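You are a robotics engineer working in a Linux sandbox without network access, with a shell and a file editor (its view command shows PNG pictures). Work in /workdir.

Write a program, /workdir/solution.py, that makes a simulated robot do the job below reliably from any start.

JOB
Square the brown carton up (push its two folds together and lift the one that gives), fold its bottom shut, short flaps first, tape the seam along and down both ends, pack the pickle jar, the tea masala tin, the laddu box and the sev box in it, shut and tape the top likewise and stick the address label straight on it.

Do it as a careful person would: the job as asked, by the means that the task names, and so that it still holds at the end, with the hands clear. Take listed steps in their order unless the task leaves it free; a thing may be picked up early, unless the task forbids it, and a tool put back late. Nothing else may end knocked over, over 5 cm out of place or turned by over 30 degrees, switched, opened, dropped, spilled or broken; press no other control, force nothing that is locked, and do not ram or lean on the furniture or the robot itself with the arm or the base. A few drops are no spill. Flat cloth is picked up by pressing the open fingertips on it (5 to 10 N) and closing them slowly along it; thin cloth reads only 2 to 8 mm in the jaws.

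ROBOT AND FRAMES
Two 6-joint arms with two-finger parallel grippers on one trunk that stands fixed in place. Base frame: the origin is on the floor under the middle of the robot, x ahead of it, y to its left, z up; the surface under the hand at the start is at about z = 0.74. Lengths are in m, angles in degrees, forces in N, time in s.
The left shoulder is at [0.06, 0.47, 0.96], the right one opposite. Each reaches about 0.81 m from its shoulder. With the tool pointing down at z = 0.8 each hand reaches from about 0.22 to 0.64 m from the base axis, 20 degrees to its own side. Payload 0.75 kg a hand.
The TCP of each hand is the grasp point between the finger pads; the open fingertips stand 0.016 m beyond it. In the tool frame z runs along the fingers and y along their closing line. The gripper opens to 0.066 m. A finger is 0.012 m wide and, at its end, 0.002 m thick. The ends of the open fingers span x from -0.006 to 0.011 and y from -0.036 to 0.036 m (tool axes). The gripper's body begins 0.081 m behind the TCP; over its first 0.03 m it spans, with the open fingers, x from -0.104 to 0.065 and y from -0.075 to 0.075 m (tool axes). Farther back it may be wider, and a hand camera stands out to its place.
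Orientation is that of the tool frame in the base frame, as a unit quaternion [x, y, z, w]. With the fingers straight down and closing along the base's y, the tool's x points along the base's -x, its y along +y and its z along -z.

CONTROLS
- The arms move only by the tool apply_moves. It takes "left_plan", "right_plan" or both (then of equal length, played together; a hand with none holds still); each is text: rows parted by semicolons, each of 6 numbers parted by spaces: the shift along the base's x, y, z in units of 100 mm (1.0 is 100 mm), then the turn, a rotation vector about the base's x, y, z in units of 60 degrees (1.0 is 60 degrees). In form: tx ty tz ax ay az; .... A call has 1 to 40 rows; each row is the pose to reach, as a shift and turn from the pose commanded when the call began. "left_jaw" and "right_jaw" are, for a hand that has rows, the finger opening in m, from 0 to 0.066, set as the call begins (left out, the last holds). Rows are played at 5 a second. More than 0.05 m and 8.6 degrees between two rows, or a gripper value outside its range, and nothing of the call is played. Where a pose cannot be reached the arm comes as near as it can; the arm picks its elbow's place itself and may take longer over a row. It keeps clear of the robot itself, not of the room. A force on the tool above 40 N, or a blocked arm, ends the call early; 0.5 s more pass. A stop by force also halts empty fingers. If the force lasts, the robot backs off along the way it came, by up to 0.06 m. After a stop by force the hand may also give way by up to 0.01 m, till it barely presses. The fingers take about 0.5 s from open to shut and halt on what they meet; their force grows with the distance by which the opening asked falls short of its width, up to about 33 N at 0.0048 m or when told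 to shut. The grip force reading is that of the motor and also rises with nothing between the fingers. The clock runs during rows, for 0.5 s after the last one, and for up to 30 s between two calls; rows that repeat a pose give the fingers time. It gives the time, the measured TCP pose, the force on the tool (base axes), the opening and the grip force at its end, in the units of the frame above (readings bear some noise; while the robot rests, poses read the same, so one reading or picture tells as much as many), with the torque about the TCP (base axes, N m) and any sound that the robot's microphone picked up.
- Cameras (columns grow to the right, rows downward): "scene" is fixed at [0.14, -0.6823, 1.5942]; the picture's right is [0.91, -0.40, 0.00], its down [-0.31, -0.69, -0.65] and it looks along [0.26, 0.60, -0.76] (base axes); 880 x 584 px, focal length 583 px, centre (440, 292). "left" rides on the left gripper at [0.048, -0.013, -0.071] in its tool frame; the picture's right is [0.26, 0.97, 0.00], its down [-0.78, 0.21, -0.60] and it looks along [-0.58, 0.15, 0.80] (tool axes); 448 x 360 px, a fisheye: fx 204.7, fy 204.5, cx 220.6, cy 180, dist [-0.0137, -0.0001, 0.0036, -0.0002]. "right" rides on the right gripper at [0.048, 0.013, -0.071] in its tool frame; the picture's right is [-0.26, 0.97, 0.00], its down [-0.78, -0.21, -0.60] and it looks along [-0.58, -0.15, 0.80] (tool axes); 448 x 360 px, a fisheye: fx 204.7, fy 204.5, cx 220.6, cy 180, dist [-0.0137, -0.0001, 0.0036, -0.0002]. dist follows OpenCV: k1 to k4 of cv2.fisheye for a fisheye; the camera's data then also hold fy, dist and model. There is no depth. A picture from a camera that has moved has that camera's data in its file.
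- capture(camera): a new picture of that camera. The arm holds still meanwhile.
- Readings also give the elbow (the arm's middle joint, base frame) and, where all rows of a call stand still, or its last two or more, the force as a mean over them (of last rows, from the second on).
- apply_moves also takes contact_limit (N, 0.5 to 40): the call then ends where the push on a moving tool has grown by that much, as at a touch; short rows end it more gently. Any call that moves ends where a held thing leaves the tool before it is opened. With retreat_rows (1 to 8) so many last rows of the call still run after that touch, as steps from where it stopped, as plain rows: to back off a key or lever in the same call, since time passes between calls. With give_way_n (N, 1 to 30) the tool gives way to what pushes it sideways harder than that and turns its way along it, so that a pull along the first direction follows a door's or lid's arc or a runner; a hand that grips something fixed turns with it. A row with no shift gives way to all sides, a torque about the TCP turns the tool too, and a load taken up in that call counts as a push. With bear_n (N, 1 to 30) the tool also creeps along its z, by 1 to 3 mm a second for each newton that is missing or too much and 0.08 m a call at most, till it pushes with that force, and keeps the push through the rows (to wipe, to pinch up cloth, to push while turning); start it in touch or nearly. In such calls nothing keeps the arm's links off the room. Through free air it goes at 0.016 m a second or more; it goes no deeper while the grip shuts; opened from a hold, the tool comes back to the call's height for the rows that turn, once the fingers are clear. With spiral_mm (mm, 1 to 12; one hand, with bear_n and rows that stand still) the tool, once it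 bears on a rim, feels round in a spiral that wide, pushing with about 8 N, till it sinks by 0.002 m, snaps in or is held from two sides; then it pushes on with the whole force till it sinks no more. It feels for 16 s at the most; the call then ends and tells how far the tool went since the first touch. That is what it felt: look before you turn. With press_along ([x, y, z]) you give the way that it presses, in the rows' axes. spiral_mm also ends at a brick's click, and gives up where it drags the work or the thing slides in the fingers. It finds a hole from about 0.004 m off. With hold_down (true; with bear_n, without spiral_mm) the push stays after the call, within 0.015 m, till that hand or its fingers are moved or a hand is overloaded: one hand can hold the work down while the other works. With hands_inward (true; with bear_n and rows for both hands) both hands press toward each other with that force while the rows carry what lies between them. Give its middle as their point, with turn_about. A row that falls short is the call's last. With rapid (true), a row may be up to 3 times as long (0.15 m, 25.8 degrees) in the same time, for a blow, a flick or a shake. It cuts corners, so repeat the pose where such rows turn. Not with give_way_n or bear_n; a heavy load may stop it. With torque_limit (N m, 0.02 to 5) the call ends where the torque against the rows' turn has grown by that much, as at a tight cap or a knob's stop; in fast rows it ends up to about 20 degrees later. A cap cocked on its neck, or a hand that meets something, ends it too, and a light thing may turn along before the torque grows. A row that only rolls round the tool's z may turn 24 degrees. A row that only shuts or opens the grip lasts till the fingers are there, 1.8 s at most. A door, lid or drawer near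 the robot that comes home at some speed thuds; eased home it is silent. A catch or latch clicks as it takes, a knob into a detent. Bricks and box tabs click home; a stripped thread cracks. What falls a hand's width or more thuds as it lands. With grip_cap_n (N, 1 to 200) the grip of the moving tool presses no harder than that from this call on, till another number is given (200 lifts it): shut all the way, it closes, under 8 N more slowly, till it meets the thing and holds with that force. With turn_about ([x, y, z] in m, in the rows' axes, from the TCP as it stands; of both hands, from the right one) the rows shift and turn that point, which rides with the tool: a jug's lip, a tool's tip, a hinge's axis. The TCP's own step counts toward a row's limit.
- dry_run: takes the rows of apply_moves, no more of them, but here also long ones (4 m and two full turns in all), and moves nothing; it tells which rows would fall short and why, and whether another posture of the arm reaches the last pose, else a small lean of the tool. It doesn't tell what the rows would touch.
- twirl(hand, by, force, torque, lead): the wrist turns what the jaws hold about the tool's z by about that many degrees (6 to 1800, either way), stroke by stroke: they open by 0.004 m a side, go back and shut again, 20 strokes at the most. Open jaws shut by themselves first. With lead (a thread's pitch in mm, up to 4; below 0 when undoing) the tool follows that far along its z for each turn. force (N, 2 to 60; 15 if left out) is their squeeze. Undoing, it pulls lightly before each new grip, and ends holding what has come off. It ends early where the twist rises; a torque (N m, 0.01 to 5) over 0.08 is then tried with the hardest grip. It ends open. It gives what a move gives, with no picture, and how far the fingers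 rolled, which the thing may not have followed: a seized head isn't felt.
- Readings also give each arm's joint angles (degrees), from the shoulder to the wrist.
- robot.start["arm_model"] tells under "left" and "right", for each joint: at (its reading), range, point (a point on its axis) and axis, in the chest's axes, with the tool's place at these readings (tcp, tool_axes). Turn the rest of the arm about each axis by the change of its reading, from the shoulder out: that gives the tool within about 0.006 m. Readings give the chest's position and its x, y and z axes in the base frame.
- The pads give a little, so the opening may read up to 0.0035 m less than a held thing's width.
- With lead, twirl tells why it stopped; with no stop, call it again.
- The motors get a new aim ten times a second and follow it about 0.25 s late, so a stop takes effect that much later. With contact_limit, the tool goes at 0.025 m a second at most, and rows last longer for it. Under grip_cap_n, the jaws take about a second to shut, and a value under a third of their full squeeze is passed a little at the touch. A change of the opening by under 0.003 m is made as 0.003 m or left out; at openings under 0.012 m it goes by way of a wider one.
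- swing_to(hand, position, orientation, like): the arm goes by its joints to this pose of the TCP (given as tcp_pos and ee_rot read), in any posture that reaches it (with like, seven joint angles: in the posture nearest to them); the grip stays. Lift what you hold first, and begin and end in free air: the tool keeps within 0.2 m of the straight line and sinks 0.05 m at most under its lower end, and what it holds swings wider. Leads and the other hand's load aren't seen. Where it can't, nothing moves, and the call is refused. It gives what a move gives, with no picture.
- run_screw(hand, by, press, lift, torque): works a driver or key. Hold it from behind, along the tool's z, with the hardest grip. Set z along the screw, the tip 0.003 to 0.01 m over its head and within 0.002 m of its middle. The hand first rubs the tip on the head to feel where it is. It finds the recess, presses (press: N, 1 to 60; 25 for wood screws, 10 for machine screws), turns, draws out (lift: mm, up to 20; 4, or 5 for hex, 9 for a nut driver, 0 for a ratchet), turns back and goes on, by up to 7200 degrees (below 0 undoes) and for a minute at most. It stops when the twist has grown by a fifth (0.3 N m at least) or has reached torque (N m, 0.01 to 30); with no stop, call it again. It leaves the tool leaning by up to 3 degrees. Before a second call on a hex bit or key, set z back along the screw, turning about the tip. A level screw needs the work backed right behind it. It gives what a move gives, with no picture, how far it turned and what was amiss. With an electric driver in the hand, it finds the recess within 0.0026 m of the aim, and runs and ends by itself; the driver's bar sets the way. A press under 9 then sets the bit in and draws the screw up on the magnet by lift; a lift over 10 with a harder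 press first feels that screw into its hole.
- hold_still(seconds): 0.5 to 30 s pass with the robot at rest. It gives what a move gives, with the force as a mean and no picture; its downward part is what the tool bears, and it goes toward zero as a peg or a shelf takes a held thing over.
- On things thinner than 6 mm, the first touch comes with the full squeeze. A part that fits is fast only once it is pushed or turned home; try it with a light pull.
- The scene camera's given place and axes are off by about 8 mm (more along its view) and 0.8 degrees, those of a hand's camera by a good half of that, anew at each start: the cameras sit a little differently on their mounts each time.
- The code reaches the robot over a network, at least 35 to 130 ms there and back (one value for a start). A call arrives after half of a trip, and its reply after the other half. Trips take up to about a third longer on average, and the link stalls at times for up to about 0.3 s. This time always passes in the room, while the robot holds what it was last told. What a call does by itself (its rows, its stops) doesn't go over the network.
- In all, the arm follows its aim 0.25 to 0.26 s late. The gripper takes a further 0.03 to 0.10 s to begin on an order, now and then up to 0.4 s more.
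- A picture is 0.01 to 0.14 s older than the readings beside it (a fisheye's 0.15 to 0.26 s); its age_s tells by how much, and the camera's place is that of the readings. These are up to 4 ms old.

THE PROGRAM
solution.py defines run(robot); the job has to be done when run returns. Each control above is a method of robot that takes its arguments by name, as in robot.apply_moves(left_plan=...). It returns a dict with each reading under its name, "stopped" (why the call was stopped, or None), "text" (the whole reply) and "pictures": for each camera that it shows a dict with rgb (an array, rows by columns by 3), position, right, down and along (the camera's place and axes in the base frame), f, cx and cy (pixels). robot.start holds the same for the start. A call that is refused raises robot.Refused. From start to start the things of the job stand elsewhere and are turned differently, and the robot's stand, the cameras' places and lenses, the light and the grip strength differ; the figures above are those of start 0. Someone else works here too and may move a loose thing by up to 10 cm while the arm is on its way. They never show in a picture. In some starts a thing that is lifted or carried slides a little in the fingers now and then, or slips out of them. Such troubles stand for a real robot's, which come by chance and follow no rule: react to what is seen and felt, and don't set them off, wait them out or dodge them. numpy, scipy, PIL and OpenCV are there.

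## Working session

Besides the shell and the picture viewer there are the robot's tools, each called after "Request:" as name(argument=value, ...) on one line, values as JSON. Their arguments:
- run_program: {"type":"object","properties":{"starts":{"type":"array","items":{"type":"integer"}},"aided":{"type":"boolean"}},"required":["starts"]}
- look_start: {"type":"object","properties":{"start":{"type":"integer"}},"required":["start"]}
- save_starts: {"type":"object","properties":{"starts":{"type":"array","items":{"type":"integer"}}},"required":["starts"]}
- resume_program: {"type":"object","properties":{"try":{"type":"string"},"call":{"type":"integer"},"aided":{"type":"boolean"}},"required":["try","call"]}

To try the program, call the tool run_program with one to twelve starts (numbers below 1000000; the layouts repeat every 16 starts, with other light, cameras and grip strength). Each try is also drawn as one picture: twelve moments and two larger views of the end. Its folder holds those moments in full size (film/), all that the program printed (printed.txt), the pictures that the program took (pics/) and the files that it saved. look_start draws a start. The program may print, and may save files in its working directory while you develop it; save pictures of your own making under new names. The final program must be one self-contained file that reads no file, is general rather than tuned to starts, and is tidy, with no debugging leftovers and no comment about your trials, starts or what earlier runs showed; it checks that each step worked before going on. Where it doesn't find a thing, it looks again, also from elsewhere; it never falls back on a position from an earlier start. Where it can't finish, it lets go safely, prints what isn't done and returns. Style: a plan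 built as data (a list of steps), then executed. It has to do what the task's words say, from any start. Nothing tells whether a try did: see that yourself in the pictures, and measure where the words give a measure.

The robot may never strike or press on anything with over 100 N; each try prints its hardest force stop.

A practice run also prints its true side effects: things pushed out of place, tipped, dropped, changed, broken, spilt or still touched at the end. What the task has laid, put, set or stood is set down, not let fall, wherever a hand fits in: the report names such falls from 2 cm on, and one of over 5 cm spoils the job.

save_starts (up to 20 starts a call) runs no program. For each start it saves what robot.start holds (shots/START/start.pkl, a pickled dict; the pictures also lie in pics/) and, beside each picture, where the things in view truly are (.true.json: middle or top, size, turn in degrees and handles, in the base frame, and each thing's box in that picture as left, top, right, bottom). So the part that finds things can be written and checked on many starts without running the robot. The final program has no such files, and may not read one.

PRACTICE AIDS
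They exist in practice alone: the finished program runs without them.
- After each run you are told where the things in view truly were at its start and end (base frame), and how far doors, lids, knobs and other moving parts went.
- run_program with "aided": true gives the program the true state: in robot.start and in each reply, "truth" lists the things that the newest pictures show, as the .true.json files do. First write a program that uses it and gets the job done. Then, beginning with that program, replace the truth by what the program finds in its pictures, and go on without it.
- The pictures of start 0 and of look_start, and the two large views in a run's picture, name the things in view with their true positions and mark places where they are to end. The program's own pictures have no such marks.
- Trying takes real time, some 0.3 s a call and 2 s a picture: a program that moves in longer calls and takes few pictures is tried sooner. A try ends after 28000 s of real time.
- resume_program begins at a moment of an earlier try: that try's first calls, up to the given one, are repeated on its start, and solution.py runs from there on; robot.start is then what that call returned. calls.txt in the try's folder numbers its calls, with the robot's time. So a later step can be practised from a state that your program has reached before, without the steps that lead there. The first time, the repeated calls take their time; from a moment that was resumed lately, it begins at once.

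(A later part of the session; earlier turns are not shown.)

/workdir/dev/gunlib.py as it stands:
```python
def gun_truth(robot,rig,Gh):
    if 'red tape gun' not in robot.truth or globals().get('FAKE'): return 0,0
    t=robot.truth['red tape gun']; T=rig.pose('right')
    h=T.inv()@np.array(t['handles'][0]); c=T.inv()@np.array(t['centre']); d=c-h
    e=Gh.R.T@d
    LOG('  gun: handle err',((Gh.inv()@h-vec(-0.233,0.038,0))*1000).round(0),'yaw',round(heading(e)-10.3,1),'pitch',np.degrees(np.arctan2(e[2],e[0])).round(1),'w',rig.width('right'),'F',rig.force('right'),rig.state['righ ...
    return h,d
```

```bash
cd /workdir; cat src/c_rig.py src/d_edges.py
```

```text
def friction_band(q):
    """How far each joint's order must lead its angle, in degrees, to move it backward and forward."""
    lever = (np.linalg.norm(UPPER_ARM) * np.sin(np.radians(q[1] + 11.2)) + FOREARM * np.sin(np.radians(q[1] + q[2]))) / 0.55
    half = vec(0.25, 0.4 + 1.0 * lever, 0.55, 0.22, 0.3, 0.2)
    middle = vec(0, -0.6 * lever, 0, 0, 0, 0)
    return middle - half, middle + half


class Rig:
    """Moves the two arms along paths given in true coordinates, and takes pictures."""

    def __init__(self, robot):
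        self.robot = robot
        self.state = robot.start
        self.errors = {hand: ArmErrors(hand) for hand in HANDS}
        self.aim, self.wish, self.lead = {}, {}, {hand: np.zeros(6) for hand in HANDS}
        self.load = {hand: np.zeros((0, 4)) for hand in HANDS}
        self.solids = {"table": [Solid(Pose((0.7, 0, TABLE - 0.1)), (0.52, 1.0, 0.1))],
                       "trunk": [Solid(Pose((-0.1, 0, 0.63)), (0.275, 0.7, 0.205))]}
        for hand in HANDS:
            self.sync(hand)

    def read(self, hand):
        return Pose(self.state[hand + "_tcp_pos"], Rotation.from_quat(self.state[hand + "_ee_rot"]).as_matrix())

    def joints(self, hand):
        return np.delete(np.array(self.state[hand + "_joint angles"], float), 2)

    def width(self, hand):
        return self.state[hand + "_width"]

    def force(self, hand):
        return np.array(self.state[hand + "_ft_force"], float)

    def pose(self, hand):
        """Where the tool truly is."""
        return self.errors[hand].true_pose(self.read(hand), self.joints(hand))

    def true_joints(self, hand):
        return self.wish[hand] + self.errors[hand].values[:6]

    def goal(self, hand):
        """Where the tool was last told to be."""
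        return chain(hand, self.true_joints(hand))[2]

    def sync(self, hand):
        """Takes the arm's present place as the one it was told, so that the next move makes up for the rest."""
        self.wish[hand] = joints_for(hand, self.read(hand))[0]
        self.aim[hand] = chain(hand, self.wish[hand] + self.lead[hand])[2]

    def move(self, left=None, right=None, speed=0.12, spin=35.0, jaws=None, rest=0, by_joints=False, free=True,
             **options):
        """Takes the hands through waypoints in step with each other. Returns why it stopped early, if it did.

        free names the hands that end in free air (True: all that move)."""
        ways = {hand: [way] if isinstance(way, Pose) else list(way)
                for hand, way in zip(HANDS, (left, right)) if way is not None}
        free = list(ways) if free is True else free or ()
        for hand in jaws or ():
            ways.setdefault(hand, [self.goal(hand)])
        count = max(len(way) for way in ways.values())
        ways = {hand: [self.goal(hand)] + way + [way[-1]] * (count - len(way)) for hand, way in ways.items()}
        rows = self._orders(self._paced(ways, min(speed / 5, 0.04), min(spin / 5, 7.0), by_joints))
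        rows += [rows[-1]] * rest
        options.update({hand + "_jaw": float(np.clip(width, 0, 0.066)) for hand, width in (jaws or {}).items()})
        size = int(np.ceil(len(rows) / np.ceil(len(rows) / 40)))
        for first in range(0, len(rows), size):
            stopped = self._play(rows[first:first + size], options)
            if stopped:
                return stopped
        LOG('   mv', self.robot.n, *[(h[0], (self.goal(h).to(self.pose(h)) * np.repeat([1000, 57.3], 3)).round(0).astype(int).tolist(), self.force(h).round(0).astype(int).tolist()) for h in ways])
        for hand in free:
            self.sync(hand)
        return None

    def balls(self, hand, angles=None, width=None):
        """The balls that cover an arm and its load at each of a series of true joint angles."""
        angles = [self.true_joints(hand)] if angles is None else angles
        on_tool = np.r_[hand_balls(hand, self.width(hand) if width is None else width), self.load[hand]]
        return np.array([arm_balls(hand, q, on_tool) for q in angles])

    def gaps(self, balls, touch=(), ignore=()):
        """For each set of balls, its least gap to the things in the room. The fingers may touch some of them."""
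        least = np.full(len(balls), 1.0)
        for name, solids in self.solids.items():
            part = balls[:, FINGERS:] if name in touch else balls
            for solid in solids if name not in ignore else ():
                least = np.minimum(least, (solid.distance(part[..., :3]) - part[..., 3]).min(1))
        return least

    def room(self, hand, poses, width=None, touch=(), ignore=(), alone=True):
        """How much room an arm has along poses: the least of its gaps and of what keeps it from its limits."""
        angles, slack = ease(hand, poses)
        if slack < 0:
            return slack - 0.1
        balls = self.balls(hand, angles, width)
        beside = 1.0 if alone else apart(balls, self.balls(other(hand))).min() - 0.02
        return min(slack, beside, self.gaps(balls, touch, ignore).min())

    def travel(self, left=None, right=None, jaws=None, speed=0.25, spin=42.0, rest=0):
        """Takes the hands through free air to poses, round whatever stands in the way."""
        targets = {hand: pose for hand, pose in zip(HANDS, (left, right)) if pose is not None}
        widths = {hand: (jaws or {}).get(hand, self.width(hand)) for hand in HANDS}
        ends = {hand: (self.true_joints(hand), joints_for(hand, targets[hand])[0] if hand in targets
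                       else self.true_joints(hand)) for hand in HANDS}
        for routes in self._routes(ends, widths):
            ways = {hand: [chain(hand, q)[2] for q in routes[hand][1:]] for hand in targets}
            stopped = self.move(**ways, jaws=jaws, speed=speed, spin=spin, rest=rest, by_joints=True)
            if stopped:
                raise Failure("an arm was stopped on its way: " + stopped)
            return
        raise Failure("there is no free way for the " + " and ".join(targets) + " arm")

    def _routes(self, ends, widths):
        """Series of joint angles from start to end for both arms that keep clear of everything."""
        dice = np.random.default_rng(0)

        def sweep(hand, route):
            share = np.linspace(0, 1, 13)[:, None]
            return self.balls(hand, np.concatenate([a + share * (b - a) for a, b in zip(route, route[1:])]), widths[hand])

        def clear(gaps, *sweeps):
            gone = np.r_[0, np.cumsum(sum(np.linalg.norm(np.diff(balls[:, 0], axis=0), axis=1) for balls in sweeps))]
            first, last = (min(0.7 * gap, gap - 0.003) for gap in gaps[[0, -1]])
            return (gaps >= np.minimum(np.minimum(first + 0.12 * gone, last + 0.12 * (gone[-1] - gone)), 0.022)).all()

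        def detours(hand):
            start, end = ends[hand]
            yield [start, start + (end - start) / 3, end + (start - end) / 3, end]
            if np.abs(end - start).max() > 1.0:
                for size in np.linspace(0.03, 0.25, 150):
                    vias = []
                    for q, far in ((start, end), (end, start)):
                        pose = chain(hand, q + dice.uniform(0, 0.3) * (far - q) * dice.integers(2))[2]
                        pose = pose.shifted(size * (dice.normal(size=3) * 0.4 + Z * dice.random())).ahead(-size * dice.random())
                        angles, slack = ease(hand, [pose])
                        vias += [angles[0]] if slack > 0.004 else []
                    if len(vias) == 2:
                        yield [start, *vias, end]

        found = {hand: [] for hand in HANDS}
        sources = {hand: detours(hand) for hand in HANDS}
        for _ in range(150):
            for hand in HANDS:
                route = next(sources[hand], None)
                balls = None if route is None else sweep(hand, route)
                if route is not None and clear(self.gaps(balls), balls):
                    found[hand].append((route, balls))
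                    for partner, others in found[other(hand)][:6]:
                        if clear(apart(balls, others) - 0.015, balls, others):
                            yield {hand: route, other(hand): partner}

    def settle(self, left=None, right=None, within=0.002, tries=3, **options):
        """Moves to poses in free air and corrects till the hands are there."""
        targets = {hand: pose for hand, pose in zip(HANDS, (left, right)) if pose is not None}
        stopped = self.move(**targets, rest=1, **options)
        for _ in range(tries):
            off = {hand: pose for hand, pose in targets.items()
                   if (np.array(self.pose(hand).gap(pose)) > (within, 600 * within)).any()}
            if stopped or not off:
                break
            stopped = self.move(**off, speed=0.04, rest=1)
        return stopped

    def _paced(self, ways, stride, swing, by_joints):
        """True joint angles at even paces along the ways."""
        dense = {hand: [way[0]] for hand, way in ways.items()}
        for hand, way in ways.items():
            q = self.true_joints(hand)
            for b in way[1:]:
                start, q = q, joints_for(hand, b)[0]
                parts = np.linspace(0, 1, 25)[1:] if by_joints else [1.0]
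                dense[hand] += [chain(hand, start + t * (q - start))[2] if t < 1 else b for t in parts]
        costs = np.max([[max(a.gap(b)[0] / stride, a.gap(b)[1] / swing, 1e-6) for a, b in zip(way, way[1:])]
                        for way in dense.values()], axis=0)
        clock = np.r_[0, np.cumsum(costs)]
        ticks = np.linspace(0, clock[-1], int(np.ceil(clock[-1])) + 1)[1:]
        paces = {hand: [self.true_joints(hand)] for hand in ways}
        for place in np.interp(ticks, clock, np.arange(len(clock))):
            for hand, way in dense.items():
                i = min(int(place), len(way) - 2)
                pose = way[i].nudged((place - i) * way[i].to(way[i + 1]))
                q, spare = joints_for(hand, pose)
                if (spare < 0.004 or (q < JOINT_RANGE[:, 0] + 3).any() or (q > JOINT_RANGE[:, 1] - 3).any()
                        or np.abs(q - paces[hand][-1]).max() > 45):
                    raise Failure(f"the {hand} arm can't follow its path {q.round(0)} {spare:.3f}")
                paces[hand].append(q)
        return paces

    def _orders(self, paces):
        """Rows of (pose to order, angles wished, lead), with each joint led by what its friction takes."""
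        rows = [{hand: (self.aim[hand], self.wish[hand], self.lead[hand]) for hand in paces}]
        for k in range(1, len(next(iter(paces.values())))):
            row = {}
            for hand, angles in paces.items():
                wish = angles[k] - self.errors[hand].values[:6]
                lead = np.clip(rows[-1][hand][2] + 4 * (angles[k] - angles[k - 1]), *friction_band(wish))
                row[hand] = (chain(hand, wish + lead)[2], wish, lead)
            last = rows[-1]
            parts = int(np.max([np.array(last[hand][0].gap(row[hand][0])) / (0.048, 8.3) for hand in row])) + 1
            rows += [{hand: (last[hand][0].nudged(t * last[hand][0].to(row[hand][0])), *row[hand][1:]) for hand in row}
                     for t in np.arange(1, parts + 1) / parts]
        return rows[1:]

    def _play(self, rows, options):
        scale = np.repeat([10.0, 3 / np.pi], 3)
        plans = {hand + "_plan": ";".join(" ".join(f"{v:.5f}" for v in self.aim[hand].to(row[hand][0]) * scale)
                                          for row in rows) for hand in rows[0]}
        self.state = self.robot.apply_moves(**plans, **options)
        stopped = self.state["stopped"] or ("out of reach" if "out of reach" in self.state["text"] else None)
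        for hand, last in rows[-1].items():
            self.aim[hand], self.wish[hand], self.lead[hand] = last
            if stopped:
                self.lead[hand] = np.zeros(6)
                self.sync(hand)
        return stopped

    def view(self, camera):
        view = View(self.robot.capture(camera=camera)["pictures"][camera])
        if camera in HANDS:
            view.read, view.joints = view.pose, self.joints(camera)
            view.pose = self.errors[camera].true_camera(view.read, view.joints)
        return view


# ---------------------------------------------------------------- edges in pictures

def sample(image, pixels):
    return ndimage.map_coordinates(image, [pixels[..., 1], pixels[..., 0]], order=1, mode="nearest")


def inside_picture(view, pixels, margin=3):
    height, width = view.rgb.shape[:2]
    return ((pixels >= margin) & (pixels <= vec(width - 1 - margin, height - 1 - margin))).all(-1)


def dark_areas(view, level=70):
    """Where the fingers, the arms and the rim of the lens hide the scene."""
    dark = (cv2.GaussianBlur(view.rgb, (0, 0), 1.0)[..., 0] < level).astype(np.uint8)
    dark = cv2.morphologyEx(dark, cv2.MORPH_OPEN, np.ones((7, 7), np.uint8))
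    return cv2.dilate(dark, np.ones((7, 7), np.uint8)).astype(np.float32)


def spread(segments, pitch=0.008, trim=0.004):
    """Points along segments (start, end, inward direction), each with its tangent and inward direction."""
    rows = []
    for a, b, inward in segments:
        length = np.linalg.norm(b - a)
        for t in np.linspace(trim, length - trim, max(2, int(length / pitch))):
            rows.append([a + (b - a) * t / length, (b - a) / length, inward])
    return np.array(rows)


def trace(view, image, marks, reach, hidden=None, line=False):
    """Looks across each mark for a fall of the image from its inner to its outer side, or for a thin valley.

    Returns the pixel found, the normal there and the strength of the find (0 where it is hidden)."""
    at = view.project(marks[:, 0])
    tangent = view.project(marks[:, 0] + 0.001 * marks[:, 1]) - at
    tangent /= np.linalg.norm(tangent, axis=1, keepdims=True) + 1e-9
    normal = tangent[:, ::-1] * vec(1, -1)
    inward = view.project(marks[:, 0] + 0.001 * marks[:, 2]) - at
    normal *= np.where((normal * inward).sum(1) > 0, -1.0, 1.0)[:, None]
    steps = np.arange(-reach - 4, reach + 4.01, 0.5)
    across = at[:, None] + steps[None, :, None] * normal[:, None]
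    profile = np.mean([sample(image, across + k * tangent[:, None]) for k in (-2, -1, 0, 1, 2)], axis=0)
    if line:
        response = ndimage.gaussian_filter1d(profile, 3.0, order=2, axis=1) * 30
    else:
        response = -ndimage.gaussian_filter1d(profile, 2.0, order=1, axis=1) * 6
    weighted = response * (np.abs(steps) <= reach) * (1 - 0.4 * (steps / reach) ** 2)
    best = np.clip(weighted.argmax(1), 1, len(steps) - 2)
    low, mid, high = (response[np.arange(len(best)), best + k] for k in (-1, 0, 1))
    offset = steps[best] + 0.5 * np.clip(0.5 * (low - high) / np.minimum(low - 2 * mid + high, -1e-9), -1, 1)
    found = at + offset[:, None] * normal
    seen = inside_picture(view, found) & (mid >= low) & (mid >= high)
    if hidden is not None:
        seen &= (sample(hidden, found) < 0.1) & (sample(hidden, at) < 0.1)
    return found, normal, np.where(seen, mid, 0.0)
```

```bash
cd /workdir; cat src/e_flat.py src/f_carton.py
```

```text
# ---------------------------------------------------------------- the flat carton and the calibration on it

LENGTH, WIDTH, HEIGHT, FLAP, BOARD = 0.21, 0.14, 0.096, 0.07, 0.004


def card_colour(view):
    """1 where the picture has the colour of brown card, else 0."""
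    r, g, b = np.moveaxis(cv2.GaussianBlur(view.rgb, (0, 0), 1.0).astype(np.float32), 2, 0)
    total = r + g + b + 30
    return (((r - g) / total > 0.03) & ((g - b) / total > 0.025) & ((g - b) / total < 0.15)).astype(np.float32)


def from_above(view, image, z, centre, half, pitch):
    """The image laid on a level, rows along x and columns along y; 0 outside the picture."""
    xs, ys = (centre[i] + np.arange(-half[i], half[i] + 1e-9, pitch) for i in (0, 1))
    points = np.stack(np.broadcast_arrays(xs[:, None], ys[None, :], z), -1)
    pixels = view.project(points).astype(np.float32)
    return cv2.remap(image, pixels[..., 0], pixels[..., 1], cv2.INTER_LINEAR), points


def flat_marks():
    """The outline and the creases of the flat carton's upper layer; x runs along it from the short wall."""
    def at(u, v):
        return vec(u, v, min(0.0125, 0.0076 + (u + 0.175) / 28))
    edges = [(at(-0.1746, -0.044), at(-0.1746, 0.044), X), (at(0.175, -0.044), at(0.175, 0.044), -X)]
    lines = []
    for s in (-1, 1):
        edges += [(at(-0.172, s * 0.1145), at(-0.038, s * 0.1145), -s * Y),
                  (at(-0.032, s * 0.118), at(0.172, s * 0.118), -s * Y),
                  (at(-0.172, s * 0.05), at(-0.172, s * 0.114), X),
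                  (at(0.1717, s * 0.05), at(0.1717, s * 0.118), -X)]
        lines += [(at(-0.172, s * 0.0439), at(-0.038, s * 0.0439), Y),
                  (at(-0.032, s * 0.0478), at(0.172, s * 0.0478), Y),
                  (at(-0.035, s * 0.05), at(-0.035, s * 0.112), X)]
    return spread(edges), spread(lines)


def placed(marks, pose):
    return np.stack([pose @ marks[:, 0], marks[:, 1] @ pose.R.T, marks[:, 2] @ pose.R.T], 1)


def search_flat(view):
    """The flat carton's rough pose by its colour and size, and how well they match (1 at best)."""
    pitch = 0.006
    evidence = (2 * card_colour(view) - 1) * (1 - dark_areas(view))
    plan, points = from_above(view, evidence, TABLE + 0.01, (0.42, 0.0), (0.45, 0.55), pitch)
    grid = np.stack(np.meshgrid(*[np.arange(-40, 41) * pitch] * 2, indexing="ij"), -1)
    best = (-1.0, None)
    for yaw in range(-140, -39, 4):
        outside = (np.abs(grid @ turn(Z, yaw)[:2, :2]) - (0.175, 0.117)).max(-1)
        template = (outside < 0).astype(np.float32) - ((outside > 0) & (outside < 0.025))
        score = cv2.filter2D(plan, -1, template / np.abs(template).sum(), borderType=cv2.BORDER_CONSTANT)
        i, j = np.unravel_index(score.argmax(), score.shape)
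        if score[i, j] > best[0]:
            best = (score[i, j], flat_pose(*points[i, j, :2], yaw))
    return best[1], best[0]


def resect_flat(view, carton):
    """The camera's pose in the flat carton's frame and that pose's covariance, or None."""
    edges, lines = (placed(marks, carton) for marks in flat_marks())
    rgb, hidden, first = view.rgb.astype(np.float32), dark_areas(view), view.pose
    chroma = 500 * (rgb[..., 0] - rgb[..., 1]) / (rgb.sum(2) + 30)
    for reach in (18, 12, 7, 4, 3, 2.5):
        if reach > 3:
            finds = [(edges, *trace(view, chroma, edges, reach, hidden), 12)]
        else:
            finds = [(edges, *trace(view, rgb[..., 0] - 0.5 * rgb[..., 2], edges, reach, hidden), 12),
                     (lines, *trace(view, rgb.mean(2), lines, reach, hidden, line=True), 3)]
        marks, found, normal = (np.concatenate([f[k][f[3] > f[4]] for f in finds]) for k in range(3))

        def misfit(six):
            gaps = ((view.project(marks[:, 0], first.nudged(six)) - found) * normal).sum(1)
            return np.r_[gaps, six * np.repeat([12, 3], 3) * reach]
        fit = least_squares(misfit, first.to(view.pose), loss="cauchy", f_scale=reach / 6, x_scale=0.01)
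        view.pose = first.nudged(fit.x)
    seen, view.pose = view.pose, first
    if (np.abs(fit.fun[:-6]) < 0.7).sum() < 110:
        return None
    axes = np.kron(np.eye(2), carton.R)
    return carton.inv() @ seen, axes.T @ np.linalg.inv(fit.jac.T @ fit.jac) @ axes * 0.25


def solve_errors(sightings, carton):
    """The errors of both arms and the carton's pose that explain the sightings, and each one's misfit."""
    floor = np.diag([0.0004 ** 2] * 3 + [0.0012 ** 2] * 3)
    weights = [np.linalg.inv(np.linalg.cholesky(s["covariance"] + floor)) for s in sightings]

    def unpack(x):
        errors = {hand: ArmErrors(hand, x[12 * i:12 * i + 12] * ArmErrors.SPREAD) for i, hand in enumerate(HANDS)}
        return errors, carton.nudged(vec(x[24], x[25], 0, 0, 0, 5 * x[26]) * 0.05)

    def misfit(x):
        errors, pose = unpack(x)
        return np.concatenate([w @ s["camera"].to(pose.inv() @ errors[s["hand"]].true_camera(s["read"], s["joints"]))
                               for w, s in zip(weights, sightings)] + [x])
    fit = least_squares(misfit, np.zeros(27), loss="soft_l1", f_scale=2.0, max_nfev=25)
    return *unpack(fit.x), np.linalg.norm(fit.fun[:-27].reshape(-1, 6), axis=1)


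def sight_flat(view, hand):
    rough, score = search_flat(view)
    result = resect_flat(view, rough) if score > 0.35 else None
    if result is None:
        return None
    return dict(hand=hand, read=view.read, joints=view.joints, camera=result[0], covariance=result[1], rough=rough)


def survey_poses(hand, target, mount, count):
    """Tool poses that look at a target from many sides and so tell most about the arm's errors."""
    gaze = mount.R @ unit(vec(0, -0.3, 1))
    toward = heading(target - shoulder(hand))
    choices = []
    for lean, swing, roll, distance in np.array(np.meshgrid(
            (10, 30, 50), range(-120, 121, 40), range(-120, 121, 30), (0.22, 0.3))).reshape(4, -1).T:
        R = turn(Z, toward + swing) @ turn(Y, 90 - lean) @ turn(X, roll - swing) @ TOOL_AXES
        pose = Pose(target - R @ (distance * gaze + mount.p), R)
        q, spare = joints_for(hand, pose)
        body = pose @ HAND_CORNERS
        if (spare > 0.02 and abs(q[3]) < 80 and abs(q[5]) < 125 and 25 < q[4] < 105 and (R @ gaze)[2] < -0.7
                and body[:, 2].min() > 0.87 and (body[:, 0] - 0.5 * (body[:, 2] - TABLE)).max() < 0.48
                and body[:, 0].min() > 0.17):
            effect = np.c_[jacobian(hand, q, pose @ mount.p), np.kron(np.eye(2), R)] * ArmErrors.SPREAD
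            choices.append((pose, q, effect / np.repeat([0.0015, 0.003], 3)[:, None]))
    known, chosen = np.eye(12), []
    for _ in range(count):
        choice = choices.pop(int(np.argmax([np.linalg.slogdet(known + c[2].T @ c[2])[1] for c in choices])))
        known += choice[2].T @ choice[2]
        chosen.append(choice)
    return [c[0] for c in sorted(chosen, key=lambda c: c[1][5] + 0.5 * c[1][3])]


def parked(hand):
    return tool(vec(0.33, 0.43 * SIDE[hand], 1.02), -Z, Y)


def calibrate(rig):
    """Looks at the flat carton from many sides with both hands and sets the arms' errors. Returns its pose."""
    sightings, carton = [], None
    mounts = {hand: rig.read(hand).inv() @ View(rig.robot.start["pictures"][hand]).pose for hand in HANDS}
    rig.move(left=parked("left"), right=tool(vec(0.33, -0.08, 1.02), -Z, Y), speed=0.2, by_joints=True, rest=1)
    carton, score = search_flat(rig.view("right"))
    for hand in ("right", "left"):
        for pose in survey_poses(hand, carton.p, mounts[hand], 7):
            rig.move(**{hand: pose}, speed=0.2, spin=40, by_joints=True, rest=2)
            sighting = sight_flat(rig.view(hand), hand)
            if sighting:
                sightings.append(sighting)
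        rig.move(**{hand: parked(hand)}, speed=0.2, spin=40, by_joints=True)
    rig.errors, carton, misfits = solve_errors(sightings, carton)
    LOG('calibrated', carton.p, heading(carton.R[:, 0]), misfits.round(1), [rig.errors[h].values for h in HANDS])
    return carton


# ---------------------------------------------------------------- the erected carton

WALLS = {"front": (Y, LENGTH / 2, 0.048), "back": (-Y, LENGTH / 2, 0.048),
         "left": (-X, WIDTH / 2, 0.044), "right": (X, WIDTH / 2, 0.044)}
ENDS = {"bottom": -1.0, "top": 1.0}


def cos_sin(degrees):
    return np.cos(np.radians(degrees)), np.sin(np.radians(degrees))


class Carton:
    """The carton's pose (x along it, z toward its top), the angle of its corner and those of its flaps (90: shut)."""

    def __init__(self, pose, corner=90.0, flaps=None):
        self.pose, self.corner = pose, corner
        self.flaps = {(wall, end): 0.0 for wall in WALLS for end in ENDS}
        self.flaps.update(flaps or {})

    def moved(self, pose):
        return Carton(pose, self.corner, self.flaps)

    def wall(self, name):
        """The frame of a wall: in its middle, y outward and z toward the carton's top."""
        c, s = cos_sin(self.corner)
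        side = WALLS[name][0].sum()
        middle, out = (vec(-c, s, 0) * WIDTH / 2, Y) if name in ("front", "back") else (X * LENGTH / 2, vec(s, c, 0))
        return self.pose @ Pose(side * (middle + out * BOARD / 2), np.column_stack([np.cross(side * out, Z), side * out, Z]))

    def flap(self, name, end, angle=None):
        """The frame of a flap: on its hinge, y out of its outer face and z toward its free edge."""
        angle = self.flaps[name, end] if angle is None else angle
        return self.wall(name) @ Pose(ENDS[end] * WALLS[name][2] * Z, turn(Y, 90 - 90 * ENDS[end]) @ turn(X, angle))

    def panels(self):
        """Walls and flaps as solids, by name."""
        panels = {}
        for name, (_, half, height) in WALLS.items():
            panels[name] = Solid(self.wall(name), (half + BOARD / 2, BOARD / 2, height))
            for end in ENDS:
                panels[name, end] = Solid(self.flap(name, end).ahead(FLAP / 2), (half - 0.003, BOARD / 2, FLAP / 2))
        return panels
```

```bash
cd /workdir; cat dev/lib1.py; cat dev/harness.py
```

```text
exec(open('/workdir/dev/e_7.py').read().split('def run')[0])
def clamp(B,hand,tail,lean,gap,at=(0,0),flip=1):
    """open fingertips on an end wall; tail: direction (box frame) in the wall toward the hand"""
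    s=-SIDE[hand]*np.sign(B.R[1,0]*-1)  # +1: wall at +x
    n=s*X; z=-(cs(lean)[0]*n+cs(lean)[1]*tail); y=np.cross(n,tail)*flip
    T=tool(n*(0.109+gap)+vec(0,*at),z,y)
    low=-0.006 if T.R[:,0]@n>0 else 0.007
    return B@T.shifted(T.R@vec(-low,0,-0.016))
def pinch(B,hand,ang,end=-1,flip=1,y=0.0,deep=0.016):
    """pads on a short flap; ang: degrees of the hand's tail from the flap's own direction toward -y of the box"""
    s=-SIDE[hand]*np.sign(B.R[1,0]*-1)
    tail=end*Z*cs(ang)[0]-Y*cs(ang)[1]
    return B@tool(vec(s*0.107,y,end*(0.114-deep)),-tail,X*flip)
BOXC=np.array([(x,y,z) for x in (-.1,.1) for y in (-.074,.074) for z in (-.118,.118)])
import itertools
def attitudes(out,leans,sways,rolls):
    """tool axes pointing down, the tail leaning toward out and across it"""
    across=np.cross(Z,out)
    return [turn(out,-sw)@turn(across,le)@tool(vec(0,0,0),-Z,turn(Z,ro)@across).R for le in leans for sw in sways for ro in rolls]
def fold_way(K,wall,end,R,stops,x=0.0):
    return [Pose(K.flap(wall,end,a)@vec(x,0.006-sink,r),R).ahead(-0.012) for a,r,sink in stops]
def best_pair(rig,ways,width,**kw):
    ranked={}
    for h,options in ways.items():
        sc=[(min(rig.room(h,w,width,**kw),0.03)-0.002*np.abs(ease(h,w)[0][:,[3,5]]).max()/90,i) for i,w in enumerate(options)]
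        ranked[h]=[(s,i,rig.balls(h,ease(h,options[i])[0],width)) for s,i in sorted(sc,reverse=True)[:25]]
    s,i,j=max((min(a[0],b[0],apart(a[2],b[2]).min()-0.02)+0.1*(a[0]+b[0]),a[1],b[1]) for a in ranked['left'] for b in ranked['right'])
    LOG('pair',round(s,4),i,j)
    return {'left':i,'right':j}
def grasp(K,wall,end,ang,flip,x=0.0,deep=0.016):
    F=K.flap(wall,end)
    return F@tool(vec(x,0,FLAP-deep),-turn(Y,ang)@Z,Y*flip)
def carry(rig,K,E,walls,end,angs,xs,lift=0.015):
    B=K.pose; way=carry_way(K,E,lift); E=way(1)
    opts=list(itertools.product(angs,(1,-1),xs)); ways={h:[[grasp(K.moved(way(a)),walls[h],end,*o) for a in np.linspace(0,1,5)] for o in opts] for h in HANDS}
    ok={h:[i for i,w in enumerate(ways[h]) if rig.room(h,[w[0].ahead(-0.04),w[0]],0.04,touch=['carton'])>0.004] for h in HANDS}
    pick=best_pair(rig,{h:[ways[h][i] for i in ok[h]] for h in HANDS},0.0,ignore=['carton']); o={h:opts[ok[h][pick[h]]] for h in HANDS}; LOG(o)
    def hands(P,back=0): return {h:grasp(K.moved(P),walls[h],end,*o[h]).ahead(-back) for h in HANDS}
    rig.travel(**hands(B,0.045),jaws={'left':0.04,'right':0.04},rest=1)
    rig.move(**hands(B,0.02),speed=0.06); rig.move(**hands(B),speed=0.05,rest=1)
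    rig.move(jaws={'left':0,'right':0},rest=4,free=False); LOG(rig.width('left'),rig.width('right'))
    W=[hands(way(a)) for a in np.linspace(0,1,17)[1:]]
    rig.move(**{h:[w[h] for w in W] for h in HANDS},speed=0.08,spin=25,free=False,rest=1)
    rig.move(jaws={'left':0.03,'right':0.03},rest=3)
    rig.move(**{h:p.shifted(Z*0.045) for h,p in hands(E).items()}); return TRUE_CARTON(rig,'carried',old=K.moved(E))
def fold(rig,K,walls,end,stops,hold,xs=(0,),leans=(5,15,25),look=True):
    rig.solids['carton']=[s for n,s in K.panels().items() if n not in [(w,end) for w in walls.values()]]
    opts={h:list(itertools.product(attitudes(K.wall(walls[h]).R[:,1],leans,(-30,-15,0,15,30),range(0,360,45)),xs)) for h in HANDS}
    ways={h:[fold_way(K,walls[h],end,R,stops,x) for R,x in opts[h]] for h in HANDS}
    pick=best_pair(rig,ways,0.0,touch=['carton'])
    rig.solids['carton']=list(K.panels().values())
    W={h:ways[h][pick[h]] for h in HANDS}
    rig.travel(**{h:W[h][0] for h in HANDS},jaws={'left':0,'right':0})
    for k in range(2,len(stops),2):
        rig.move(**{h:W[h][k-1:k+1] for h in HANDS},speed=0.06,free=False,rest=1); TRUE_CARTON(rig,str(stops[k]),old=K)
    rig.state=rig.robot.hold_still(seconds=hold)
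    rig.move(**{h:[W[h][-1].ahead(-0.05),W[h][-1].ahead(-0.09)] for h in HANDS},speed=0.1,rest=2)
    return TRUE_CARTON(rig,'rest',old=Carton(K.pose,90,{**K.flaps,**{(w,end):stops[-1][0]-45 for w in walls.values()}}))
def bent(K,end,**a): return Carton(K.pose,K.corner,{**K.flaps,**{(w,end):v for w,v in a.items()}})
def top_frame(K,end):
    """on the long flaps' hinge level, x along the seam toward the robot's right, z up"""
    x=K.pose.R[:,0]*np.sign(-K.pose.R[1,0]); x=unit(x*vec(1,1,0))
    return Pose(K.pose@(ENDS[end]*0.048*Z),np.column_stack([x,np.cross(Z,x),Z]))
def wedge(F,hand,tilt,sway,flip,y):
    s=-SIDE[hand]; R=turn(X,sway)@turn(Y,s*tilt)
    tip=vec(-s*0.049,y,-0.007)
    return F@tool(tip+R@vec(s*0.034,0,0.016),R@-Z,R@X*flip)

def push_options(rig,K,hand,wall,end,stops,xs,leans=(5,15,25,35),width=0.0,alone=False,ignore=()):
    F=top_frame(K,end); sg=np.sign(K.flap(wall,end).R[:,0]@F.R[:,0])
    rig.solids['carton']=[s for n,s in K.panels().items() if n!=(wall,end) and n not in ignore]
    opts=list(itertools.product(attitudes(K.wall(wall).R[:,1],leans,(-30,-15,0,15,30),range(0,360,45)),xs))
    ways=[fold_way(K,wall,end,R,stops,sg*x) for R,x in opts]
    sc=[min(rig.room(hand,w,width,touch=['carton'],alone=alone),0.02)-0.002*np.abs(ease(hand,w)[0][:,[3,5]]).max()/90-0.1*abs(o[1]-xs[0]) for w,o in zip(ways,opts)]
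    i=int(np.argmax(sc)); LOG('push',hand,wall,round(sc[i],4),i,opts[i][1]); rig.solids['carton']=list(K.panels().values())
    return ways[i]
exec(open('/workdir/dev/gunlib.py').read())
GRIP=tool(vec(-0.188,0.038,-0.004),turn(Y,-48)@-Z,-Y)
GUN_BALLS=np.array([(0,0,z,0.014) for z in (-0.014,0.014)]+[(-0.035,0.01,z,0.022) for z in (-0.008,0.008)]+[(-0.107+0.028*cs(a)[0],0.06+0.028*cs(a)[1],0,0.031) for a in range(0,360,60)]+[(x,0.01,-0.015,0.018) for x in (-0.07,-0.1,-0.13,-0.16)]+[(x,0.038,0,0.018) for x in (-0.18,-0.21,-0.245,-0.275)])
def gun_at(F,x,z,lean,y=0.0):
    """roller axis at (x,y,z) of the top frame; travel toward -x"""
    gx=-Z*cs(lean)[0]+X*cs(lean)[1]
    return F@Pose((x,y,z),np.column_stack([gx,np.cross(-Y,gx),-Y]))
def press_pose(F,x,y,z,R): return F@Pose((x,y,z),R).ahead(-0.016)
def TRUE_GUN(rig):
    """gun pose in the world from the truth's two points, its roll from the hand"""
    t=rig.robot.truth.get('red tape gun'); T=rig.pose('right')
    if t is None or globals().get('FAKE'): return T@GRIP.inv()
    h=np.array(t['handles'][0]); c=np.array(t['centre']); G0=T@GRIP.inv(); d=G0.R.T@(c-h)
    pitch=np.degrees(np.arctan2(d[2],d[0])); R=G0.R@turn(Y,-pitch); d=R.T@(c-h); R=R@turn(Z,heading(d)-10.25)
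    return Pose((h+c)/2-R@vec(-0.186,0.0465,0),R)
def gunlog(rig,F,tag):
    g=F.inv()@TRUE_GUN(rig); e=(rig.pose('right')@GRIP.inv()).inv()@TRUE_GUN(rig)
    LOG('  GUN',tag,(g.p*1000).round(0),'lean',np.degrees(np.arctan2(g.R[0,0],-g.R[2,0])).round(1),'side',np.degrees(np.arcsin(g.R[1,0])).round(1),'inhand',((e@vec(-0.188,0.038,0)-vec(-0.188,0.038,0))*1000).round(0),np.degrees(rotvec(e.R))[1:].round(1),'w',rig.width('right'),'F',(F.R.T@rig.force('right')).round(0),'Ty',(F.R.T@rig.state['right_torque'])[1].round(2))
def anchor_way(rig,K,F,sweep,xs,ys):
    opts=list(itertools.product(attitudes(Y,(15,30,45),(-40,-20,0,20,40),range(0,360,45)),xs,ys))
    ways=[[press_pose(F,x,y,z,R) for z in (0.04,0.01,-0.012)] for R,x,y in opts]
    sc=[min(rig.room('left',w[:2],0.0,touch=['carton']),0.02) for w in ways]
    sc=[min(s,apart(sweep,rig.balls('left',ease('left',w[1:2])[0],0.0)).min()) if s>0 else s-1 for s,w in zip(sc,ways)]
    i=int(np.argmax(sc)); LOG('anchor',round(sc[i],4),i,opts[i][1:]); return ways[i]
ROLLER=Pose((0.002,0.005,0))
def inspect(rig,F,spots):
    for tgt,gaze,dist in spots:
        best=[]
        for ro in range(0,360,30):
            M=mount_of(None,'left'); g=F.R@unit(vec(*gaze)); cam=tool(F@vec(*tgt)-g*dist,g,turn(g,ro)@np.cross(g,vec(0.3,0.2,1))); cam=Pose(cam.p,cam.R@turn(X,-17))
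            T=cam@Pose(M.p,Rotation.from_matrix(M.R).as_matrix()).inv(); best.append((min(rig.room('left',[T],0.066,alone=False),0.03)-1e-5*np.abs(ease('left',[T])[0][0,[3,5]]).sum(),ro,T))
        s,ro,T=max(best,key=lambda b:b[0]); LOG('look',round(s,3),ro)
        if s>0.005: rig.travel(left=T,jaws={'left':0.066},rest=2); rig.view('left')
def box_points(K): return np.array([s.pose@(s.half*vec(*c)) for s in K.moved(Pose()).panels().values() for c in itertools.product((-1,1),repeat=3)])
def carry_way(K,E,lift):
    B=K.pose; pts=box_points(K)
    def way(a):
        P=B.nudged(a*B.to(E)); low=(P@pts)[:,2].min()
        return P.shifted(Z*(TABLE-low+lift*min(1,8*a,8*(1-a))))
    return way
def hug_pose(K,wall,near,beta,tau,flip,gap,e=0.033,dz=-0.008):
    W=K.wall(wall); m=X*np.sign(W.R[:,0]@K.wall(near).R[:,1]); c,s=cs(beta)
    y=-Y*c+m*s; z=-(Y*s+m*c)*cs(tau)[0]+Z*cs(tau)[1]
    T=tool(m*(0.074-e)+Y*(0.002+gap)+Z*dz,z,y*flip)
    low=-0.006 if T.R[:,0]@Y>0 else 0.006
    return W@T.shifted(T.R@vec(-low,0.033*flip,-0.016))
def hug(rig,K,E,walls,near,pen=0.016):
    way=carry_way(K,E,0.008)
    opts=list(itertools.product((35,45,55),(15,25,35,45,55),(1,-1)))
    ways={h:[[hug_pose(K.moved(way(a)),walls[h],near,*o,0) for a in np.linspace(0,1,5)] for o in opts] for h in HANDS}
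    ok={h:[i for i,w in enumerate(ways[h]) if rig.room(h,[hug_pose(K,walls[h],near,*opts[i],0.01).ahead(-0.04),w[0]],0.066,touch=['carton'])>0.002] for h in HANDS}
    LOG({h:[(opts[i],round(rig.room(h,ways[h][i],0.066,ignore=['carton']),3)) for i in ok[h]] for h in HANDS})
    pick=best_pair(rig,{h:[ways[h][i] for i in ok[h]] for h in HANDS},0.066,ignore=['carton']); o={h:opts[ok[h][pick[h]]] for h in HANDS}; LOG(o)
    def hands(P,gap,back=0): return {h:hug_pose(K.moved(P),walls[h],near,*o[h],gap).ahead(-back) for h in HANDS}
    rig.travel(**hands(K.pose,0.008,0.04),jaws={'left':0.066,'right':0.066},rest=1)
    rig.move(**hands(K.pose,0.008),speed=0.05,rest=1)
    rig.move(**hands(K.pose,-pen),speed=0.03,rest=2,free=False); TRUE_CARTON(rig,'hugged',old=K)
    W=[hands(way(a),-pen) for a in np.linspace(0,1,17)[1:]]
    rig.move(**{h:[w[h] for w in W[:2]] for h in HANDS},speed=0.05,spin=25,free=False,rest=1); k=TRUE_CARTON(rig,'lifted',old=K.moved(way(1/8)))
    if k.pose.gap(way(1/8))[0]>0.025: LOG('FAIL',way(1/8).p); return None
    rig.move(**{h:[w[h] for w in W[2:8]] for h in HANDS},speed=0.08,spin=25,free=False); k=TRUE_CARTON(rig,'half',old=K.moved(way(0.5)))
    if k.pose.gap(way(0.5))[0]>0.04: LOG('FAIL',way(0.5).p); return None
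    rig.move(**{h:[w[h] for w in W[8:]] for h in HANDS},speed=0.08,spin=25,free=False,rest=1); TRUE_CARTON(rig,'down',old=K)
    rig.move(**hands(way(1),0.008),speed=0.05); rig.move(**hands(way(1),0.008,0.05)); return TRUE_CARTON(rig,'free',old=K.moved(way(1)))
def spread_flaps(rig,K,walls,end,top,hold,sways=(-30,-15,0,15,30),leans=(-10,0,10)):
    rig.solids['carton']=[s for n,s in K.panels().items() if n not in [(w,end) for w in walls.values()]]
    stops=[(25,0.085),(20,0.055),(0,0.052),(-30,0.05),(-60,0.048),(top,0.045)]
    opts={h:attitudes(K.wall(walls[h]).R[:,1],leans,sways,range(0,360,45)) for h in HANDS}
    ways={h:[[Pose(K.flap(walls[h],end,a)@vec(0,-0.006,r),R).ahead(-0.012) for a,r in stops] for R in opts[h]] for h in HANDS}
    pick=best_pair(rig,ways,0.0,touch=['carton'])
    rig.solids['carton']=list(K.panels().values())
    W={h:ways[h][pick[h]] for h in HANDS}
    rig.travel(**{h:W[h][0] for h in HANDS},jaws={'left':0,'right':0})
    for k in (1,3): rig.move(**{h:W[h][k:k+2 if k==1 else 9] for h in HANDS},speed=0.06,free=False,rest=1); TRUE_CARTON(rig,str(k),old=K)
    rig.state=rig.robot.hold_still(seconds=hold)
    rig.move(**{h:[W[h][-2],W[h][-3],W[h][-3].shifted(Z*0.04)] for h in HANDS},speed=0.1,rest=2)
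    return TRUE_CARTON(rig,'rest',old=bent(K,end,**{w:top*0.58 for w in walls.values()}))


# ================= dev harness (not in the final program)
import pickle, json, time, traceback, os, sys
np.set_printoptions(precision=4, suppress=True, linewidth=200)


class Spy:
    def __init__(self, robot):
        self._r = robot
        self.start = robot.start
        self.Refused = robot.Refused
        self.n = globals().get('RESUME_CALL', 0)
        self.last = robot.start
        self.truth = {t['name']: t for t in robot.start.get('truth', [])}
        self.f = open('log.pkl', 'wb')
        self.tag = ''

    def __getattr__(self, name):
        def call(**kw):
            self.n += 1
            r = getattr(self._r, name)(**kw)
            if 'time_s' in r and 'left_tcp_pos' in r:
                self.last = r
            for t in r.get('truth', []) or []:
                self.truth[t['name']] = t
            self.fresh = r.get('truth', []) or []
            rec = {k: v for k, v in r.items() if k != 'pictures'}
            pickle.dump(dict(n=self.n, name=name, kw=kw, reply=rec, tag=self.tag,
                             state={k: v for k, v in self.last.items() if k not in ('pictures', 'text', 'truth', 'arm_model')}), self.f)
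            self.f.flush()
            if r.get('stopped'):
                LOG(f'  [{self.n}] stopped:', r['stopped'])
            extra = {k: v for k, v in r.items() if any(w in k for w in ('sound', 'heard', 'short', 'note'))}
            if extra:
                LOG(f'  [{self.n}]', extra)
            return r
        return call


_logf = None


def LOG(*a):
    global _logf
    if _logf is None:
        _logf = open('log.txt', 'w')
    print(*a, file=_logf, flush=True)


def save_state(robot, **things):
    """Keeps what the program knows, for resume_program from this call."""
    def enc(o):
        if isinstance(o, Rig):
            return {k: v for k, v in o.__dict__.items() if k not in ('robot', 'state')}
        return o
    import copyreg
    sys.modules['solmod'] = _module()
    pickle.dump({k: _plain(enc(v)) for k, v in things.items()}, open(f'state_{robot.n}.pkl', 'wb'))
    LOG('== state saved at call', robot.n, robot.tag, 't', robot.last['time_s'])


def _module():
    import types
    return types.ModuleType('solmod')


def _plain(o):
    if isinstance(o, dict):
        return {k: _plain(v) for k, v in o.items()}
    if isinstance(o, (list, tuple)):
        return type(o)(_plain(v) for v in o)
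    if hasattr(o, '__dict__') and type(o).__name__ in globals() and not isinstance(o, np.ndarray):
        return {'__cls__': type(o).__name__, **{k: _plain(v) for k, v in o.__dict__.items() if k not in ('robot', 'state', 'rig')}}
    return o


def _live(o):
    if isinstance(o, dict):
        d = {k: _live(v) for k, v in o.items() if k != '__cls__'}
        if '__cls__' in o:
            obj = object.__new__(globals()[o['__cls__']]); obj.__dict__.update(d); return obj
        return d
    if isinstance(o, (list, tuple)):
        return type(o)(_live(v) for v in o)
    return o


def load_state(rig):
    d = _live(pickle.load(open(f'/workdir/runs/{RESUME_TRY}/state_{RESUME_CALL}.pkl', 'rb')))
    rig.__dict__.update(d.pop('rig'))
    return d


def mount_of(rig, h):
    return Pose(vec(0.048, -0.013 * SIDE[h], -0.071), np.column_stack([vec(0.26 * SIDE[h], 0.97, 0), vec(-0.78, 0.21 * SIDE[h], -0.6), vec(-0.58, 0.15 * SIDE[h], 0.8)]))


def look_pose(h, target, along, closing, dist, up=0.25):
    R = tool(vec(0, 0, 0), along, closing).R
    M = mount_of(None, h)
    return Pose(target - R @ (dist * unit(M.R @ vec(0, -up, 1)) + M.p), R)


_oldview = Rig.view


def _view(self, camera):
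    v = _oldview(self, camera)
    os.makedirs('v', exist_ok=True)
    pickle.dump(_plain(v), open(f'v/{self.robot.n:04d}_{camera}.pkl', 'wb'))
    return v


Rig.view = _view


def TR(robot, *words):
    out = []
    for n, t in robot.truth.items():
        if not words or any(w in n for w in words):
            out.append(n.replace('brown carton', 'C') + ':' + (str(t['now']) if 'now' in t else str(t.get('centre', t.get('top'))) + f"/{t.get('yaw')}/{t.get('tilt', '')}"))
    LOG('   truth', '; '.join(out))


def box_from_truth(T):
    """Box frame (x left->right wall, z to top flaps, front wall at +y) and squareness from a truth list."""
    T = {t['name'].replace('brown carton', '').strip(): t for t in T if 'brown carton' in t['name']}
    th0 = T['left wall']['now'] if 'left wall' in T else 180 - T['back wall']['now'] if 'back wall' in T else 90.
    def pts(th):
        c, s = np.cos(np.radians(th)), np.sin(np.radians(th))
        W = {'front': vec(-0.07 * c, 0.07 * s + 0.002, 0), 'back': vec(0.07 * c, -0.07 * s - 0.002, 0),
             'left': vec(-0.105 - 0.002 * s, -0.002 * c, 0), 'right': vec(0.105 + 0.002 * s, 0.002 * c, 0)}
        out = []
        for n, t in T.items():
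            w = n.split()
            if n == '': out.append((W['front'], t['centre']))
            elif w[-1] == 'wall': out.append((W[w[0]], t['centre']))
            elif w[-1] == 'flap': out.append((W[w[0]] + Z * (0.048 if w[0] in ('front', 'back') else 0.044) * (1 if w[1] == 'top' else -1), t['pivot']))
        return np.array([o[0] for o in out]), np.array([o[1] for o in out])
    a, b = pts(th0)
    if len(a) < 3: return None, th0, {}
    R = Rotation.align_vectors(b - b.mean(0), a - a.mean(0))[0].as_matrix()
    return Pose(b.mean(0) - R @ a.mean(0), R), th0, {''.join(x[0] for x in n.split()[:2]).replace('ba', 'k'): t['now'] for n, t in T.items() if 'flap' in n}


def BOX(rig, tag='', cams=('scene',)):
    T = {}
    for cam in cams:
        rig.view(cam)
        T.update({t['name']: t for t in rig.robot.fresh})
    B, th, flaps = box_from_truth(list(T.values()))
    if B is not None:
        LOG(f'  BOX {tag} [{rig.robot.n}] p', B.p.round(4), 'x', round(heading(B.R[:, 0]), 1), round(np.degrees(np.arcsin(B.R[2, 0])), 1), 'z up', round(np.degrees(np.arccos(np.clip(B.R[2, 2], -1, 1))), 1), 'th', th, flaps)
    return B, th, flaps


def TRUE_CARTON(rig, tag='', cams=('scene',), old=None):
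    T = {}
    for cam in cams:
        rig.view(cam)
        T.update({t['name']: t for t in rig.robot.fresh})
    B, th, _ = box_from_truth(list(T.values()))
    flaps = dict(old.flaps) if old else {}
    flaps.update({tuple(n.split()[2:4]): t['now'] for n, t in T.items() if 'flap' in n})
    K = Carton(B, th, flaps) if not (old and globals().get('FAKE')) else old
    LOG(f'  K {tag} [{rig.robot.n}]', B.p.round(3), 'x', round(heading(B.R[:, 0]), 1), round(np.degrees(np.arcsin(B.R[2, 0])), 1), 'zup', round(np.degrees(np.arccos(np.clip(B.R[2, 2], -1, 1))), 1), 'th', th,
        ' '.join(e + ':' + ','.join(str(round(K.flaps[w, e])) + ('' if f'brown carton {w} {e} flap' in T else '?') for w in WALLS) for e in ENDS))
    rig.solids['carton'] = list(K.panels().values())
    return K


def TRUE_WORLD(rig, start):
    T = {}
    for s in (start % 16, start % 16 + 16):
        for c in ('scene', 'left', 'right'):
            for t in json.load(open(f'/workdir/shots/{s}/pics/000_{c}.true.json'))['things']: T.setdefault(t['name'], t)
    if start % 16 == 1: T['red tape gun'] = dict(centre=[0.446, -0.28, 0.769], yaw=-7)
    for n in ('pickle jar', 'tea masala tin', 'laddu box', 'sev box', 'yellow tray'):
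        t = T[n]; rig.solids[n] = [Solid(Pose(t['centre'], turn(Z, t['yaw'])), np.array(t['size']) / 2, 'jar' in n or 'tin' in n)]
    t = T['address label']; rig.solids['feeder'] = [Solid(Pose((*t['centre'][:2], 0.778), turn(Z, t['yaw'])), (0.055, 0.09, 0.038))]
    t = T['red tape gun']; G = flat_pose(*t['centre'][:2], t['yaw'], 0.769) @ Pose((0.139, -0.055, 0))
    rig.solids['gun'] = [Solid(G @ Pose((-0.107, 0.06, 0)), (0.052, 0.052, 0.029), True), Solid(G @ Pose((-0.23, 0.038, 0)), (0.062, 0.012, 0.018)), Solid(G @ Pose((-0.06, 0.01, 0)), (0.075, 0.025, 0.029))]
    rig.solids['leaflet'] = [Solid(Pose((0.61, 0, TABLE), turn(Y, 30)) @ Pose((0.1, 0, 0.15)), (0.1, 0.25, 0.17))]
    return T, G
```

Request:
resume_program(try="047_start1", call=205, aided=true)

```text
start 1: the program ran to its end; ended at 389 s after 12 calls; force stops 0; side effects: none; picture: runs/052_start1/film.png
truly, at the start (base frame, m): brown carton middle [0.427, 0.05, 0.742], turned -91.0 degrees; pickle jar middle [0.53, 0.464, 0.78], turned -54.0 degrees; brown carton inside top [0.384, 0.051, 0.813], turned -91.0 degrees; tea masala tin middle [0.576, 0.379, 0.779], turned -68.0 degrees; laddu box middle [0.44, 0.415, 0.764], turned -59.0 degrees; sev box middle [0.486, 0.33, 0.766], turned -59.0 degrees; address label middle [0.382, -0.46, 0.815], turned -82.0 degrees; brown carton back bottom flap middle [0.34, -0.088, 0.751], turned to 0.0 degrees (shut 90.0, open 0.0); brown carton front bottom flap middle [0.343, 0.052, 0.742], turned to 0.0 degrees (shut 90.0, open 0.0); brown carton back wall middle [0.424, -0.09, 0.751], turned to 178.0 degrees (shut 90.0, open 0.0); brown carton left bottom flap middle [0.347, 0.087, 0.748], turned to 0.0 degrees (shut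 90.0, open 0.0); brown carton left wall middle [0.427, 0.085, 0.748], turned to 2.0 degrees (shut 90.0, open 0.0); brown carton back top flap middle [0.508, -0.091, 0.751], turned to 0.0 degrees (shut 90.0, open 0.0); brown carton front top flap middle [0.51, 0.049, 0.742], turned to 0.0 degrees (shut 90.0, open 0.0); brown carton left top flap middle [0.507, 0.084, 0.748], turned to 0.0 degrees (shut 90.0, open 0.0); yellow tray middle [0.505, 0.395, 0.746], turned -62.0 degrees
truly, at the end (base frame, m): brown carton middle [0.35, -0.113, 0.859], turned -29.0 degrees; pickle jar middle [0.53, 0.464, 0.78], turned -54.0 degrees; brown carton inside top [0.384, -0.05, 0.901], turned -29.0 degrees; tea masala tin middle [0.576, 0.379, 0.779], turned -68.0 degrees; laddu box middle [0.44, 0.415, 0.764], turned -59.0 degrees; sev box middle [0.486, 0.33, 0.766], turned -59.0 degrees; address label middle [0.382, -0.46, 0.815], turned -82.0 degrees; brown carton back bottom flap middle [0.402, -0.019, 0.907], turned to 90.0 degrees (shut 90.0, open 0.0); brown carton right bottom flap middle [0.447, -0.085, 0.903], turned to 89.7 degrees (shut 90.0, open 0.0); brown carton front bottom flap middle [0.367, -0.082, 0.907], turned to 89.5 degrees (shut 90.0, open 0.0); brown carton back wall middle [0.419, 0.013, 0.859], turned to 90.2 degrees (shut 90.0, open 0.0); brown carton left bottom flap middle [0.322, -0.016, 0.903], turned to 89.7 degrees (shut 90.0, open 0.0); red tape gun middle [0.463, -0.285, 0.769], turned -8.0 degrees; brown carton right wall middle [0.478, -0.102, 0.859], turned to 89.8 degrees (shut 90.0, open 0.0); brown carton left wall middle [0.291, 0.001, 0.859], turned to 89.8 degrees (shut 90.0, open 0.0); brown carton back top flap middle [0.419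, 0.012, 0.775], turned to 1.0 degrees (shut 90.0, open 0.0)
truly, parts that move: brown carton back bottom flap turns from 90 (shut) to 0 (open) degrees: 0 at the start, 0 to 90 on the way, 90 at the end; brown carton front bottom flap turns from 90 (shut) to 0 (open) degrees: 0 at the start, 0 to 89.5 on the way, 89.5 at the end; brown carton back wall turns from 90 (shut) to 0 (open) degrees: 178 at the start, 90.2 to 178 on the way, 90.2 at the end; brown carton left bottom flap turns from 90 (shut) to 0 (open) degrees: 0 at the start, 0 to 89.7 on the way, 89.7 at the end; brown carton left wall turns from 90 (shut) to 0 (open) degrees: 2 at the start, 2 to 89.8 on the way, 89.8 at the end; brown carton back top flap turns from 90 (shut) to 0 (open) degrees: 0 at the start, 0 to 1 on the way, 1 at the end; brown carton front top flap turns from 90 (shut) to 0 (open) degrees: 0 at the start, 0 to 0 on the way, 0 at the end; brown carton left top flap turns from 90 (shut) to 0 (open) degrees: 0 at the start, 0 to 0 on the way, 0 at the end
```

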